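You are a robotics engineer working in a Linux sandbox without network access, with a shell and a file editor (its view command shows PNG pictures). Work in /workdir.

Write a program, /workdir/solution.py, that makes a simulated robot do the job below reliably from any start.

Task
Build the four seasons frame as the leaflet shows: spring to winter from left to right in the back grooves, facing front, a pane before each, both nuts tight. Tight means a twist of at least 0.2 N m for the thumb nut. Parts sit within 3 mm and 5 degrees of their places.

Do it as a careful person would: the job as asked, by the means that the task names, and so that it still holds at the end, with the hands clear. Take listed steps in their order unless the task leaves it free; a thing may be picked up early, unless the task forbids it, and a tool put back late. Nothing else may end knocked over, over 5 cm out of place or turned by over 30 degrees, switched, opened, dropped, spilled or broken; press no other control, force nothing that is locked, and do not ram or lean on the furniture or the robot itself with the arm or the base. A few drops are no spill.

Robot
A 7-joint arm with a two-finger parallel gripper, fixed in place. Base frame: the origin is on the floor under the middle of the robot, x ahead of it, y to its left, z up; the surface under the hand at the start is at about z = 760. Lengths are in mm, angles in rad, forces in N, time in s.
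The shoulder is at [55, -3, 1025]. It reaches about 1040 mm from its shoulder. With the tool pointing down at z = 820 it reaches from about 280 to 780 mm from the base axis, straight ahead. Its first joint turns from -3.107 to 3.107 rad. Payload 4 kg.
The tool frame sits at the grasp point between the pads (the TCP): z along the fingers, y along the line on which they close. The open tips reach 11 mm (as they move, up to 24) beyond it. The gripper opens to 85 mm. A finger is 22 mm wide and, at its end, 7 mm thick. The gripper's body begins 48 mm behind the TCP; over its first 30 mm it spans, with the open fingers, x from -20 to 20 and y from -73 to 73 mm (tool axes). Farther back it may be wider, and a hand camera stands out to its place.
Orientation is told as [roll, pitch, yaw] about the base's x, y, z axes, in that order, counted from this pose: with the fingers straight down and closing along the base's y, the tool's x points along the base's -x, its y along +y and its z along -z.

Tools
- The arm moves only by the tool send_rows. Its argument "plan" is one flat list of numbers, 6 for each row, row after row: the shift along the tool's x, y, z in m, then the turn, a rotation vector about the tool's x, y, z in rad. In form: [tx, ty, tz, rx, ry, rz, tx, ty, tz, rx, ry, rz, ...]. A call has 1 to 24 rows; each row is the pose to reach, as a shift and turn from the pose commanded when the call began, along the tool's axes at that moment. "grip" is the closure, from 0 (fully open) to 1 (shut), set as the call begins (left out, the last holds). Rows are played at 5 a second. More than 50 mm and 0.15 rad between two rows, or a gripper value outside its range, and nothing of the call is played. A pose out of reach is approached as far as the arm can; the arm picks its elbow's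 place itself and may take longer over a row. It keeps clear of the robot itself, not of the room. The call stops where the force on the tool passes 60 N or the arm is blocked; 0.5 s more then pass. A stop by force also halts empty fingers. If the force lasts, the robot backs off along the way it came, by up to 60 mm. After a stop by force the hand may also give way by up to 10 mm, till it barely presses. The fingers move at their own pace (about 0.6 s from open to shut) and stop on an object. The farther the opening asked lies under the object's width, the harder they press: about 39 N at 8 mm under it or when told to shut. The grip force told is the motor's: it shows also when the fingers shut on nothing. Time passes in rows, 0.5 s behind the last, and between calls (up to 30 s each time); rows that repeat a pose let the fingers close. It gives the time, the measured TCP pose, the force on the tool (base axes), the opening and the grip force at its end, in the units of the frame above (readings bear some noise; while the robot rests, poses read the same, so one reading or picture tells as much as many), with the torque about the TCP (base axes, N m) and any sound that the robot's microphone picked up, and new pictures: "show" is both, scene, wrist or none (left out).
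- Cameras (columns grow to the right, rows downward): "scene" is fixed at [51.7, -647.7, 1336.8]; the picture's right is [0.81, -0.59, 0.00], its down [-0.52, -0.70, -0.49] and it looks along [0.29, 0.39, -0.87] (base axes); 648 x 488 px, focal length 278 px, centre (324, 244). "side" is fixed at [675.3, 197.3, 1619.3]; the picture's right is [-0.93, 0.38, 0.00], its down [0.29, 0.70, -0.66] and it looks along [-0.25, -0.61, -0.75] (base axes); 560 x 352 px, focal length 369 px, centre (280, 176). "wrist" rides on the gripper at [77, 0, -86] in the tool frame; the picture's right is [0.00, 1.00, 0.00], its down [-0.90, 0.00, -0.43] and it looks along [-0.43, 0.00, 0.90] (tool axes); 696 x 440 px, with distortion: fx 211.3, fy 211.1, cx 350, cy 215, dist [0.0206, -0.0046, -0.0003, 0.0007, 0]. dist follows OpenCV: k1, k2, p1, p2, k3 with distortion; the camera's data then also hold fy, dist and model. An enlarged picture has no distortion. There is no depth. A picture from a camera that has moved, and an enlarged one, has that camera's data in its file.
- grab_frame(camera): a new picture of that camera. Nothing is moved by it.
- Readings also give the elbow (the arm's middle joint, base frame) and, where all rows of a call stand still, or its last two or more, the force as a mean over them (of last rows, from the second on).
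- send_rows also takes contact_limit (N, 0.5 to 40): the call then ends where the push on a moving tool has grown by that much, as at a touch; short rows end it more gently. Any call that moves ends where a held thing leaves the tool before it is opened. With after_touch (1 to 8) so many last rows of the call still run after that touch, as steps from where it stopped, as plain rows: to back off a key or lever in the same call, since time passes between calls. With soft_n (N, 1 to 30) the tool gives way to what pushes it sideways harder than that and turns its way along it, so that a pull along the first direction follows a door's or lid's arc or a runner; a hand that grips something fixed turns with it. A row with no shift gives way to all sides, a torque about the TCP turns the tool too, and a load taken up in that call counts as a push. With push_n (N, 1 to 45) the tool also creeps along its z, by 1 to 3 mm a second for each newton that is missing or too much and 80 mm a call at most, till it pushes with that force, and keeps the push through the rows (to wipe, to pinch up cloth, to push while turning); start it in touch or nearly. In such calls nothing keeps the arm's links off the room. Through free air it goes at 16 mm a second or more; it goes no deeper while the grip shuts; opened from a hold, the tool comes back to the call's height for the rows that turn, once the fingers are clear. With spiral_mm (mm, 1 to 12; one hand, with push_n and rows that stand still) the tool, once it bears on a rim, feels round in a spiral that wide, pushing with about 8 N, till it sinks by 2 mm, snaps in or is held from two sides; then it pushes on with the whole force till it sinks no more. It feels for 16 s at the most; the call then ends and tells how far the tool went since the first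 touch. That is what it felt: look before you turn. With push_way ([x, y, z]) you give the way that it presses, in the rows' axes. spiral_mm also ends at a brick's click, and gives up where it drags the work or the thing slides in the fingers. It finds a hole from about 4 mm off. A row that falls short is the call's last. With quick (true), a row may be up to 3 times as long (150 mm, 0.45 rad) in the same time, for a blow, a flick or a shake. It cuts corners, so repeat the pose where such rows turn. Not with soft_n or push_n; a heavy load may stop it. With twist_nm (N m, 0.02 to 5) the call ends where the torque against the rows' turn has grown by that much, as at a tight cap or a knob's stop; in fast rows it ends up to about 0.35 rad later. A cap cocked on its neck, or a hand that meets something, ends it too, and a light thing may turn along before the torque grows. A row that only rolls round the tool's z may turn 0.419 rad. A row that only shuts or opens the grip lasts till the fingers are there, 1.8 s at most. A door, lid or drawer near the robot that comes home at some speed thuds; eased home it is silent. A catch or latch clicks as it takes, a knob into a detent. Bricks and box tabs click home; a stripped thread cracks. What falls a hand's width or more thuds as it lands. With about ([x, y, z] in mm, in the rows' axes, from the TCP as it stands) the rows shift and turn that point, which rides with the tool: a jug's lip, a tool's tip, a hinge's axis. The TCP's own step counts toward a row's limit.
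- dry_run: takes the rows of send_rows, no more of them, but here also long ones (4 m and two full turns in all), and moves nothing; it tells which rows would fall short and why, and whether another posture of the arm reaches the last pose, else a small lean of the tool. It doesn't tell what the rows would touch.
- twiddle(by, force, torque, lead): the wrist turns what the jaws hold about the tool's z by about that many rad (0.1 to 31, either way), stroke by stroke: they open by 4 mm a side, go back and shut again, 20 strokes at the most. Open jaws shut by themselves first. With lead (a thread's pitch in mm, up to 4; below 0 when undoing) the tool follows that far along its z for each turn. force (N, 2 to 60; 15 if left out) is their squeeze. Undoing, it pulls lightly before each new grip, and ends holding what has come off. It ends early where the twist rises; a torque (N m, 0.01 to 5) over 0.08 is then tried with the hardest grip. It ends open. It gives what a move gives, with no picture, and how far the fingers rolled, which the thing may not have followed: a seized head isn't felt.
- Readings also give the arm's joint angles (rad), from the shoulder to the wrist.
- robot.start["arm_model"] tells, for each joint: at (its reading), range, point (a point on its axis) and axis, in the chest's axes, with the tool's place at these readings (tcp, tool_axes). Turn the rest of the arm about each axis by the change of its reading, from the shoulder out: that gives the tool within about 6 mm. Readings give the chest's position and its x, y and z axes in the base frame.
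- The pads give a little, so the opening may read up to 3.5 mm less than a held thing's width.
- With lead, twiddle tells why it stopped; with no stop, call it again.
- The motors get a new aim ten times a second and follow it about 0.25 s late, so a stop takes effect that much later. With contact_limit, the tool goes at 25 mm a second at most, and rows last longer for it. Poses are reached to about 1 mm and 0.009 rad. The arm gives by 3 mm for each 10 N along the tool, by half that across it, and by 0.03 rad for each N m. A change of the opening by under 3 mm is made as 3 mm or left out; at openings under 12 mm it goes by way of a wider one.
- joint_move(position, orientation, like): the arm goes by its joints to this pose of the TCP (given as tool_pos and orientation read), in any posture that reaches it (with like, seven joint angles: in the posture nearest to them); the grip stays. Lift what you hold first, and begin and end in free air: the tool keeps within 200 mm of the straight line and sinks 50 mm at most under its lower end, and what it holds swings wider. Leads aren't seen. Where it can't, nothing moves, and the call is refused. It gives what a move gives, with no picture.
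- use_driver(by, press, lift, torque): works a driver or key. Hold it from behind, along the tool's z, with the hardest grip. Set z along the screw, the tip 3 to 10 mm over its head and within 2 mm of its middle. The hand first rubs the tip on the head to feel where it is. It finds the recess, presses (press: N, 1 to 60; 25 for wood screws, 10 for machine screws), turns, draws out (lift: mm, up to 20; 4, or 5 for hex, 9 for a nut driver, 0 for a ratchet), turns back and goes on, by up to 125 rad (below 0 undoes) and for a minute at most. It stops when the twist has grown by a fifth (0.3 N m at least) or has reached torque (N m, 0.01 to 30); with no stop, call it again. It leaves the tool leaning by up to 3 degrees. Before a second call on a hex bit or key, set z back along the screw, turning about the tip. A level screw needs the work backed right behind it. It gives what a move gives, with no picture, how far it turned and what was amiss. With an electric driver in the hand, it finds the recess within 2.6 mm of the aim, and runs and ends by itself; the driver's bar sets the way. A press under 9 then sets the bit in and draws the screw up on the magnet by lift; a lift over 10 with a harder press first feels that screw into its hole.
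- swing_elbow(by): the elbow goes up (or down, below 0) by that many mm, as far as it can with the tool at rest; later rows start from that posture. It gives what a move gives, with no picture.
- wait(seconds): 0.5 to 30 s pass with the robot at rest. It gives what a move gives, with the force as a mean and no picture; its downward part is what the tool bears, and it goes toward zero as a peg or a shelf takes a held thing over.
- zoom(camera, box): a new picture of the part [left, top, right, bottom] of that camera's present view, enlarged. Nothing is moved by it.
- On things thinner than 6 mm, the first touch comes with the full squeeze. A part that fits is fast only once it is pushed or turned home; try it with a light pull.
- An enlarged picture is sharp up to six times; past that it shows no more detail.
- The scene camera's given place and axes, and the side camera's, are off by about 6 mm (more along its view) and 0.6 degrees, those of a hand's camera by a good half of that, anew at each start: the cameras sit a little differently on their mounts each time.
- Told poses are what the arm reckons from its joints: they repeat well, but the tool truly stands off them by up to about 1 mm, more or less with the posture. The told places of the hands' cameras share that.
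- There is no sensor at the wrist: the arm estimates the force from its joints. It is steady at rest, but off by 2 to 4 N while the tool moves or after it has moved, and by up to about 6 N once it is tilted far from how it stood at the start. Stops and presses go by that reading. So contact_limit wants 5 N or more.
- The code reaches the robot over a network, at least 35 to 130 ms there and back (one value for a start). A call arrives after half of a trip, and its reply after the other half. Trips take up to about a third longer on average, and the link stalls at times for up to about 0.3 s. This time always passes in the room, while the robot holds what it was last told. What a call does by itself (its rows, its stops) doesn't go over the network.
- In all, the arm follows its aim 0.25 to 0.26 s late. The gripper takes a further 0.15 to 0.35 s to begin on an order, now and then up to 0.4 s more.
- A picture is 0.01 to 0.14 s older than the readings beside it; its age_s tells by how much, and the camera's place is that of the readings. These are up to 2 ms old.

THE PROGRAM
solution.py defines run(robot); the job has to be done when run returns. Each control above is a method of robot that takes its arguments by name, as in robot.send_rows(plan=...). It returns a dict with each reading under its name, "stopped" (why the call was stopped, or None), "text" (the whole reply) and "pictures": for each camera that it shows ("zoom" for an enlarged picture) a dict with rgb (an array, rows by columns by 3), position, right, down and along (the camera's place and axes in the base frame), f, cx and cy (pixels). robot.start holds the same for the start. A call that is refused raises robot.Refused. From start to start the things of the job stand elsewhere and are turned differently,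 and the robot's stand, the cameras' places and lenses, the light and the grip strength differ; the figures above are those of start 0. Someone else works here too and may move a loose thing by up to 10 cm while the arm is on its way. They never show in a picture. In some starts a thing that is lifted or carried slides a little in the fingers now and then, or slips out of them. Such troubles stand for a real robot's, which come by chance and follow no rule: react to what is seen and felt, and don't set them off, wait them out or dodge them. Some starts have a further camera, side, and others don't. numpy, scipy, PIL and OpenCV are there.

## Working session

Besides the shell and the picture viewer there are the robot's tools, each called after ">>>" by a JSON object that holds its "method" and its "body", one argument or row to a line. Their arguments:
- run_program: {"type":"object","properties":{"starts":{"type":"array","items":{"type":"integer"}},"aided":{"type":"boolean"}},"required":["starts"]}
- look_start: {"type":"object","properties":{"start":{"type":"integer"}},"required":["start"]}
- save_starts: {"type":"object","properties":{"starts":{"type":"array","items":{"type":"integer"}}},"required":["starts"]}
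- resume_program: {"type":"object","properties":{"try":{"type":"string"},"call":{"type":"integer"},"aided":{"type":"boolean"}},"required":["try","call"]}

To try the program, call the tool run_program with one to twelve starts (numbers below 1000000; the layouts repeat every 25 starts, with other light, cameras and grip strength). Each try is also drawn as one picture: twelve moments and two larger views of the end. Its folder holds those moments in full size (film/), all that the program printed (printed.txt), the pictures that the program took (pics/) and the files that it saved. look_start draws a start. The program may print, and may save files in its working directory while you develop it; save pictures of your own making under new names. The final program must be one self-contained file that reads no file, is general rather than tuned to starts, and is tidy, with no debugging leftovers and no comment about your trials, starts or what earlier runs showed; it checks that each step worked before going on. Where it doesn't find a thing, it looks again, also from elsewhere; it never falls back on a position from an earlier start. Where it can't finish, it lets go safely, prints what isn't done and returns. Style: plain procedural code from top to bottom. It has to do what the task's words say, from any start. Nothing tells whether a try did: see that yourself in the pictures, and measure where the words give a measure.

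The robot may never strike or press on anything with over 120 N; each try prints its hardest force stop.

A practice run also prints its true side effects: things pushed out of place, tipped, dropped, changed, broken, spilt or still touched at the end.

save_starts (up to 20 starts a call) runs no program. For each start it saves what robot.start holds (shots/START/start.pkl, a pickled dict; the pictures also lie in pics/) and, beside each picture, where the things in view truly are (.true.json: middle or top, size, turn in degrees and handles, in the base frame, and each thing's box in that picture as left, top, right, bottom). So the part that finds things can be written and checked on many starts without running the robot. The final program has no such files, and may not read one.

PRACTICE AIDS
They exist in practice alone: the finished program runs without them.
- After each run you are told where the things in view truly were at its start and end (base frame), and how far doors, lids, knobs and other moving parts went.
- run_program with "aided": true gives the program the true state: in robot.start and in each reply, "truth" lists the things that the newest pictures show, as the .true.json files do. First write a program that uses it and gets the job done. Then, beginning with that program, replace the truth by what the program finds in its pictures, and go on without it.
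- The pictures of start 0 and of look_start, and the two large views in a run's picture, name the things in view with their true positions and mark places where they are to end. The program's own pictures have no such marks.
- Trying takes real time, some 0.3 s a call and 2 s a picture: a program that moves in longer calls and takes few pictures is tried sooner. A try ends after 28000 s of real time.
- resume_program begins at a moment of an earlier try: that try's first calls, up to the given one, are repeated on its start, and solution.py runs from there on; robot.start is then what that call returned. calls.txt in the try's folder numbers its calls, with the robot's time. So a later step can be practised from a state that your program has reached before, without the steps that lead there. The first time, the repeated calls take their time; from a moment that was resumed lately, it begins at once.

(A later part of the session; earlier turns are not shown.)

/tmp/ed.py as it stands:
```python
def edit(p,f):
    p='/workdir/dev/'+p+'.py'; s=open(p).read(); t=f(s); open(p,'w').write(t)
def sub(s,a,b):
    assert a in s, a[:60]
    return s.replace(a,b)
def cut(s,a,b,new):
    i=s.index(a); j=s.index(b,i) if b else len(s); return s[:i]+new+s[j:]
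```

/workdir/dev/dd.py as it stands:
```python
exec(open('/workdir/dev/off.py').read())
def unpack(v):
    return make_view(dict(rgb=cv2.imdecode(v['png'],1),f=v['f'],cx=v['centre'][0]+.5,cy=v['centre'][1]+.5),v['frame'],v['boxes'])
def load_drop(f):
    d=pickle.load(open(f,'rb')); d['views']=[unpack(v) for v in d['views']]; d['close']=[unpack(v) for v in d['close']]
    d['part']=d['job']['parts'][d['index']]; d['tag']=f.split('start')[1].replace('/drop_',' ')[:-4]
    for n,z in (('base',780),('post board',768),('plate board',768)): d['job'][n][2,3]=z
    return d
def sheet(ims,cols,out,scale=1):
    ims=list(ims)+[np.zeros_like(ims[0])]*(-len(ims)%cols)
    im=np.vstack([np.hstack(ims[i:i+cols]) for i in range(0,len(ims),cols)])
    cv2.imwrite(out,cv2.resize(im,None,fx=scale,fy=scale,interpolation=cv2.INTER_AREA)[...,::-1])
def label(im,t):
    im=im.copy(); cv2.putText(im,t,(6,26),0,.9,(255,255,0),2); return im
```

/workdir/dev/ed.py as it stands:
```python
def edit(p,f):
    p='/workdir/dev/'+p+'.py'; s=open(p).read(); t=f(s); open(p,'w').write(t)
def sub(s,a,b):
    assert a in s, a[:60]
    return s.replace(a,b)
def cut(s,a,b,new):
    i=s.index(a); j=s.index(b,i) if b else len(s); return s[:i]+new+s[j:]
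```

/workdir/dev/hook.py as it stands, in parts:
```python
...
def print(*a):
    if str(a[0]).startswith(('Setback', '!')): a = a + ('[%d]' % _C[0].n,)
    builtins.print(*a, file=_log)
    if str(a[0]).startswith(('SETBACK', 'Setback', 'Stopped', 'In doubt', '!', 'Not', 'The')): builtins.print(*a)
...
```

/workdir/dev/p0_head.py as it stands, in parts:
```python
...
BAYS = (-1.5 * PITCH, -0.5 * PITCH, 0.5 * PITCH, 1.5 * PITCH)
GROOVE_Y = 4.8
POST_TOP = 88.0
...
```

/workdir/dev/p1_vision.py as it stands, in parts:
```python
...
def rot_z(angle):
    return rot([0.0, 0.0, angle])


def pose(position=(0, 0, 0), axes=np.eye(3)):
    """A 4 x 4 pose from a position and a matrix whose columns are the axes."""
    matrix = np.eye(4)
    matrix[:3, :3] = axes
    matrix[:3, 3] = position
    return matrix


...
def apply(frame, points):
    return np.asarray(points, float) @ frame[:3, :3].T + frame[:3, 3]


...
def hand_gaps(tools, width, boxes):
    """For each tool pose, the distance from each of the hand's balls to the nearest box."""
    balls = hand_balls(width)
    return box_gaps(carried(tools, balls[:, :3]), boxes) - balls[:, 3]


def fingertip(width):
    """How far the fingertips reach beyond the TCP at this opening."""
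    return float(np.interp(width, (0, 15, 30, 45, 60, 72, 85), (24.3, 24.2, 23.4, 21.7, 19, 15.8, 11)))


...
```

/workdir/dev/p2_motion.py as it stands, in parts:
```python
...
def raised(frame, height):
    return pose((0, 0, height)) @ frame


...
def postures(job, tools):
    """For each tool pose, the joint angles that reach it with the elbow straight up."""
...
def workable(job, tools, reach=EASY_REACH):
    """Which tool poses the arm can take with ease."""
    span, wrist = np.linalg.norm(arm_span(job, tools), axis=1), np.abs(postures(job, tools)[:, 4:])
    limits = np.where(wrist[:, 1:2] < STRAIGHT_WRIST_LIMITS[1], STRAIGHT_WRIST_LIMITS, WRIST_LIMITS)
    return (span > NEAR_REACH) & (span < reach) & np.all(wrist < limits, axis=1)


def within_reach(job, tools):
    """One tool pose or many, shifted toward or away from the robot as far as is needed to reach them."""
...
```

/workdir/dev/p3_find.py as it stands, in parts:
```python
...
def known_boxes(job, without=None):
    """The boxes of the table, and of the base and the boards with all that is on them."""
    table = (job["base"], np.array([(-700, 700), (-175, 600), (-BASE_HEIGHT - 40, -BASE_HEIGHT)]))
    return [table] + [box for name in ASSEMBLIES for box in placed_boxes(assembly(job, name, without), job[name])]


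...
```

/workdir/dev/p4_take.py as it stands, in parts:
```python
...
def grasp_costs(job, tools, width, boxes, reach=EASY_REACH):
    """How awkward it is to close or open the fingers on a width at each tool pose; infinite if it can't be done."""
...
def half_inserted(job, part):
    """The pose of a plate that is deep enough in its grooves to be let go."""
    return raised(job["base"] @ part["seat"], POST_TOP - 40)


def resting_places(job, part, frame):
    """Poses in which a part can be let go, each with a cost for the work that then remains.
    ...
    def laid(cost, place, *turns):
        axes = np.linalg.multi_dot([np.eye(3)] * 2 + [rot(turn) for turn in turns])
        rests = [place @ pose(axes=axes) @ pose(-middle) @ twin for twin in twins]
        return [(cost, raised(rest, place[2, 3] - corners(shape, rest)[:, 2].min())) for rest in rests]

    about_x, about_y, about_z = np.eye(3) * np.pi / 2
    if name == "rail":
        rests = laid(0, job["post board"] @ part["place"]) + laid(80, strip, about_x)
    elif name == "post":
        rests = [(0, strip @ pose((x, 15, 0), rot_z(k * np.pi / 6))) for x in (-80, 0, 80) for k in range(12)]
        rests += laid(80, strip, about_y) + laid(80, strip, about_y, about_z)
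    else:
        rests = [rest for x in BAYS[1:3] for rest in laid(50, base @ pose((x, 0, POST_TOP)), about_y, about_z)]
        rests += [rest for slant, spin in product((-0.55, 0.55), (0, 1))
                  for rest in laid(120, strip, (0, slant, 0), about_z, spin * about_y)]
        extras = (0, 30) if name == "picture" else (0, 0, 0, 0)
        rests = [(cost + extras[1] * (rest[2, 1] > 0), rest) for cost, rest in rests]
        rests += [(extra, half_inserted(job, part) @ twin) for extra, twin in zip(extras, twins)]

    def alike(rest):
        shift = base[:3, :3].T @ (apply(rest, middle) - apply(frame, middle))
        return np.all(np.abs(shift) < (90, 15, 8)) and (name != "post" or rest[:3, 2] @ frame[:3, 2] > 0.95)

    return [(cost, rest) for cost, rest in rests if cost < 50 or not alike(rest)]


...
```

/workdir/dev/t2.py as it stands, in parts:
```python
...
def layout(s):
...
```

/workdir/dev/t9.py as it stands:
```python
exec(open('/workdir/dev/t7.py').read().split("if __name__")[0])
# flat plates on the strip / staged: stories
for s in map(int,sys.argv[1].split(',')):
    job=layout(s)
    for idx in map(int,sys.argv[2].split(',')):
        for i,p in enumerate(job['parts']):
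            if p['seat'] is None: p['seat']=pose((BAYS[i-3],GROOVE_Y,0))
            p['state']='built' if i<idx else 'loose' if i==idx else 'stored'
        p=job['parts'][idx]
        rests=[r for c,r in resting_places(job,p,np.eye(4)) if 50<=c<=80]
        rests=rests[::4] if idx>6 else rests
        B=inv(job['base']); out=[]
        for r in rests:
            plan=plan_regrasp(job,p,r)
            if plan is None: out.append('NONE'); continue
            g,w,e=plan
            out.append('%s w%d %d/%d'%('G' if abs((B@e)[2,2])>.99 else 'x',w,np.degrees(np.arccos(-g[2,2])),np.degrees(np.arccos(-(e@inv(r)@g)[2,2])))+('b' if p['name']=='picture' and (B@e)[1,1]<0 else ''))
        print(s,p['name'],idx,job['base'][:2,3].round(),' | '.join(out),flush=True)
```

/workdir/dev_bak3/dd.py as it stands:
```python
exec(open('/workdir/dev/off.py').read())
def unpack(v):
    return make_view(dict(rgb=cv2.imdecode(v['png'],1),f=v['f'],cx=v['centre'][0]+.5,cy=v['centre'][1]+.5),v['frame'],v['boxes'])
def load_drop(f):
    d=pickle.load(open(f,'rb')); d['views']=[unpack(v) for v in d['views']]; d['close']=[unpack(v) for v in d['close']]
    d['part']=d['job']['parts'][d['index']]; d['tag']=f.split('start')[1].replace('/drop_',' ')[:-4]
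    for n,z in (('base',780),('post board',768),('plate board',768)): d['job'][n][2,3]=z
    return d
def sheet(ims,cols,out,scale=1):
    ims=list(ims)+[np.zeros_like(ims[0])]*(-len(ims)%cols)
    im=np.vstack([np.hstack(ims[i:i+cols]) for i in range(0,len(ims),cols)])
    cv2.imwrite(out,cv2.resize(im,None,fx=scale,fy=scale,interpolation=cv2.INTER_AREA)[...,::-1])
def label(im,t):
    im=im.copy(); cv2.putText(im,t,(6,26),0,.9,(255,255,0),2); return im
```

```bash
cd /workdir && python3 - <<'EOF'
exec(open('/workdir/dev/ed.py').read())
def p4(s):
    s=sub(s,'POST_TOP - 40)','POST_TOP - 28)')
    s=cut(s,'''        rests = [rest for x in BAYS[1:3]''','''        rests += [rest for slant''','''        extras = (0, 30) if name == "picture" else (0, 0, 0, 0)
        rests = [rest for x, turn in ((BAYS[1], np.pi + 0.3), (BAYS[2], -0.3))
                 for rest in laid(50, base @ pose((x, 0, POST_TOP), rot_z(turn)), about_y, about_z)[:len(extras)]]
''')
    s=sub(s,'''        extras = (0, 30) if name == "picture" else (0, 0, 0, 0)
        rests = [(cost +''','''        rests = [(cost +''')
    return s
edit('p4_take',p4)
s=open('dev/t9.py').read().replace("rests=rests[::4] if idx>6 else rests","rests=rests[::4] if idx>6 else rests[::2] if idx>3 else rests").replace("out.append('%s w%d %d/%d'%(","out.append('%s w%d %d/%d z%d'%(").replace("@g)[2,2])))+","@g)[2,2])),apply(inv(r)@g,(0,0,fingertip(w)))[2])+")
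open('dev/t9.py','w').write(s)
EOF
time (python3 dev/t9.py 0,18,14,12,3 3,4,6,7,10 & python3 dev/t9.py 4,11,9,17,20 3,4,6,7,10 ; wait) 2>&1 | cut -c1-330 | sort -n
```

```text
0 pane 10 [ 471. -435.] G w56 59/29 z47 | G w56 59/29 z47
0 pane 7 [ 471. -435.] G w56 59/29 z47 | G w56 59/29 z47
0 picture 3 [ 471. -435.] G w56 59/29 z52b | G w56 59/29 z52 | G w56 59/29 z52b | G w56 59/29 z52
0 picture 4 [ 471. -435.] G w56 59/29 z47b | G w56 59/29 z47b
0 picture 6 [ 471. -435.] G w56 59/29 z52b | G w56 59/29 z52b
3 pane 10 [ 506. -399.] G w56 59/30 z47 | G w56 59/30 z47
3 pane 7 [ 506. -399.] G w56 59/30 z47 | G w56 59/30 z47
3 picture 3 [ 506. -399.] x w56 59/61 z47b | x w56 30/28 z21 | G w56 59/30 z52b | G w56 59/30 z52
3 picture 4 [ 506. -399.] x w56 59/61 z47 | G w56 59/30 z47b
3 picture 6 [ 506. -399.] G w56 59/30 z52b | G w56 59/30 z52b
4 pane 10 [ 364. -470.] G w56 59/30 z47 | G w56 59/29 z47
4 pane 7 [ 364. -470.] G w56 59/30 z47 | G w56 59/30 z24
4 picture 3 [ 364. -470.] x w56 59/61 z47 | x w56 30/28 z21 | G w56 59/29 z52b | G w56 59/29 z52
4 picture 4 [ 364. -470.] G w56 59/30 z47b | G w56 59/29 z47b
4 picture 6 [ 364. -470.] G w56 59/30 z52b | G w56 59/29 z52b
9 pane 10 [ 399. -364.] G w56 59/29 z47 | G w56 59/29 z47
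9 pane 7 [ 399. -364.] G w56 59/29 z47 | G w56 59/29 z47
9 picture 3 [ 399. -364.] x w56 59/61 z47 | x w56 30/28 z21 | G w56 59/29 z52b | G w56 59/29 z52
9 picture 4 [ 399. -364.] G w56 59/29 z47b | G w56 59/29 z47b
9 picture 6 [ 399. -364.] G w56 59/29 z52b | G w56 59/29 z52b
11 pane 10 [ 505. -400.] G w56 59/29 z47 | G w56 59/29 z47
11 pane 7 [ 505. -400.] G w56 59/29 z47 | G w56 59/29 z47
11 picture 3 [ 505. -400.] x w56 59/61 z47 | x w56 30/28 z21 | G w56 59/29 z52b | G w56 59/29 z52
11 picture 4 [ 505. -400.] G w56 59/29 z47b | G w56 59/29 z47b
11 picture 6 [ 505. -400.] G w56 59/29 z52b | G w56 59/29 z52b
12 pane 10 [ 434. -470.] G w56 59/29 z47 | G w56 59/29 z47
12 pane 7 [ 434. -470.] G w56 59/29 z47 | G w56 59/29 z47
12 picture 3 [ 434. -470.] x w56 59/61 z47 | x w56 30/28 z21 | G w56 59/29 z52b | G w56 59/29 z52
12 picture 4 [ 434. -470.] x w56 59/61 z47 | G w56 59/29 z47b
12 picture 6 [ 434. -470.] G w56 59/29 z52b | G w56 59/29 z52b
14 pane 10 [ 364. -471.] G w56 59/30 z47 | G w56 59/29 z47
14 pane 7 [ 364. -471.] G w56 59/30 z47 | G w56 59/30 z24
14 picture 3 [ 364. -471.] x w56 59/61 z47b | x w56 30/28 z21 | G w56 59/29 z52b | G w56 59/29 z52
14 picture 4 [ 364. -471.] x w56 59/61 z47 | G w56 59/29 z47b
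14 picture 6 [ 364. -471.] G w56 59/30 z52b | G w56 59/29 z52b
17 pane 10 [ 435. -470.] G w56 59/29 z47 | G w56 59/29 z47
17 pane 7 [ 435. -470.] G w56 59/29 z47 | G w56 59/29 z47
17 picture 3 [ 435. -470.] x w56 59/61 z47 | x w56 29/28 z21 | G w56 59/29 z52b | G w56 59/29 z52
17 picture 4 [ 435. -470.] G w56 59/29 z47b | G w56 59/29 z47b
17 picture 6 [ 435. -470.] G w56 59/29 z52b | G w56 59/29 z52b
18 pane 10 [ 329. -435.] G w56 59/30 z47 | G w56 59/30 z47
18 pane 7 [ 329. -435.] G w56 44/45 z63 | G w56 44/45 z63
18 picture 3 [ 329. -435.] x w56 59/61 z47 | x w56 30/28 z21 | G w56 59/30 z52b | G w56 59/30 z52
18 picture 4 [ 329. -435.] G w56 59/30 z47b | G w56 59/30 z47b
18 picture 6 [ 329. -435.] G w56 44/45 z63b | G w56 44/45 z63b
20 pane 10 [ 506. -329.] G w56 59/30 z24 | G w56 59/29 z47
20 pane 7 [ 506. -329.] G w56 59/29 z47 | G w56 59/29 z47
20 picture 3 [ 506. -329.] G w56 59/29 z55b | G w56 59/29 z55 | G w56 59/29 z52b | G w56 59/29 z52
20 picture 4 [ 506. -329.] G w56 59/29 z47b | G w56 59/29 z47b
20 picture 6 [ 506. -329.] G w56 59/29 z52b | G w56 59/29 z52b
real	1m1.853s
user	1m43.429s
sys	0m3.315s
```

```bash
cd /workdir && cat > /tmp/b.py <<'EOF'
exec(open('/workdir/dev/t2.py').read().split("if __name__")[0])
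job=layout(3); B=job['base']
print((inv(B)@job['plate board']).round(1))
for idx in (3,6):
    for i,p in enumerate(job['parts']):
        if p['seat'] is None: p['seat']=pose((BAYS[i-3],GROOVE_Y,0))
        p['state']='built' if i<idx else 'loose' if i==idx else 'stored'
    p=job['parts'][idx]
    r=[r for c,r in resting_places(job,p,np.eye(4)) if 50<=c<=80][1]
    for z,depth in ((72,0),(58,0),(58,5),(58,11)):
      al=np.array([0,0.5,-0.866])
      for side in (1,-1):
        ac=side*np.array([1.,0,0]); g=pose(np.array([0,0,z])+(1.5+depth-fingertip(56))*al,np.c_[np.cross(ac,al),ac,al])
        t=r@g; e=half_inserted(job,p)@g
        print(idx,z,depth,side,(inv(B)@t)[:3,2].round(1),workable(job,[t,raised(t,20),within_reach(job,raised(t,130))]),postures(job,[t,within_reach(job,raised(t,130))])[:,4:].round(2).tolist(),hand_gaps([t],56,known_boxes(job)).min().round(1),grasp_costs(job,[t,e],56,known_boxes(job)))
EOF
python3 /tmp/b.py
```

```text
[[   1.     0.     0.  -267.1]
 [  -0.     1.     0.   -16.3]
 [   0.     0.     1.   -12. ]
 [   0.     0.     0.     1. ]]
3 72 0 1 [ 0.8  0.3 -0.5] [ True  True  True] [[0.96, 1.5, 0.87], [0.96, 1.64, 1.08]] -7.3 [       inf 2.19367107]
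3 72 0 -1 [ 0.8  0.3 -0.5] [ True  True  True] [[0.96, 1.5, -2.27], [0.96, 1.64, -2.07]] -4.6 [       inf 2.19367107]
3 58 0 1 [ 0.8  0.3 -0.5] [ True  True  True] [[0.98, 1.48, 0.87], [0.97, 1.62, 1.08]] -4.2 [       inf 2.19367107]
3 58 0 -1 [ 0.8  0.3 -0.5] [ True  True  True] [[0.98, 1.48, -2.28], [0.97, 1.62, -2.06]] 3.0 [10.207757       inf]
3 58 5 1 [ 0.8  0.3 -0.5] [ True  True  True] [[0.98, 1.47, 0.86], [0.97, 1.61, 1.07]] -5.6 [       inf 2.19367107]
3 58 5 -1 [ 0.8  0.3 -0.5] [ True  True  True] [[0.98, 1.47, -2.28], [0.97, 1.61, -2.07]] 5.0 [9.49815451        inf]
3 58 11 1 [ 0.8  0.3 -0.5] [ True  True  True] [[0.99, 1.46, 0.86], [0.98, 1.6, 1.07]] -5.1 [inf inf]
3 58 11 -1 [ 0.8  0.3 -0.5] [ True  True  True] [[0.99, 1.46, -2.28], [0.98, 1.6, -2.07]] 2.2 [10.15166231         inf]
6 72 0 1 [ 0.8  0.3 -0.5] [ True  True  True] [[0.96, 1.5, 0.87], [0.96, 1.64, 1.08]] -4.6 [       inf 2.19367107]
6 72 0 -1 [ 0.8  0.3 -0.5] [ True  True  True] [[0.96, 1.5, -2.27], [0.96, 1.64, -2.07]] -4.6 [inf inf]
6 58 0 1 [ 0.8  0.3 -0.5] [ True  True  True] [[0.98, 1.48, 0.87], [0.97, 1.62, 1.08]] 3.0 [10.207757    2.19367107]
6 58 0 -1 [ 0.8  0.3 -0.5] [ True  True  True] [[0.98, 1.48, -2.28], [0.97, 1.62, -2.06]] 3.0 [10.207757       inf]
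6 58 5 1 [ 0.8  0.3 -0.5] [ True  True  True] [[0.98, 1.47, 0.86], [0.97, 1.61, 1.07]] 5.0 [9.49815451 2.19367107]
6 58 5 -1 [ 0.8  0.3 -0.5] [ True  True  True] [[0.98, 1.47, -2.28], [0.97, 1.61, -2.07]] 5.0 [9.49815451        inf]
6 58 11 1 [ 0.8  0.3 -0.5] [ True  True  True] [[0.99, 1.46, 0.86], [0.98, 1.6, 1.07]] 2.2 [10.15166231         inf]
6 58 11 -1 [ 0.8  0.3 -0.5] [ True  True  True] [[0.99, 1.46, -2.28], [0.98, 1.6, -2.07]] 2.2 [10.15166231         inf]
```

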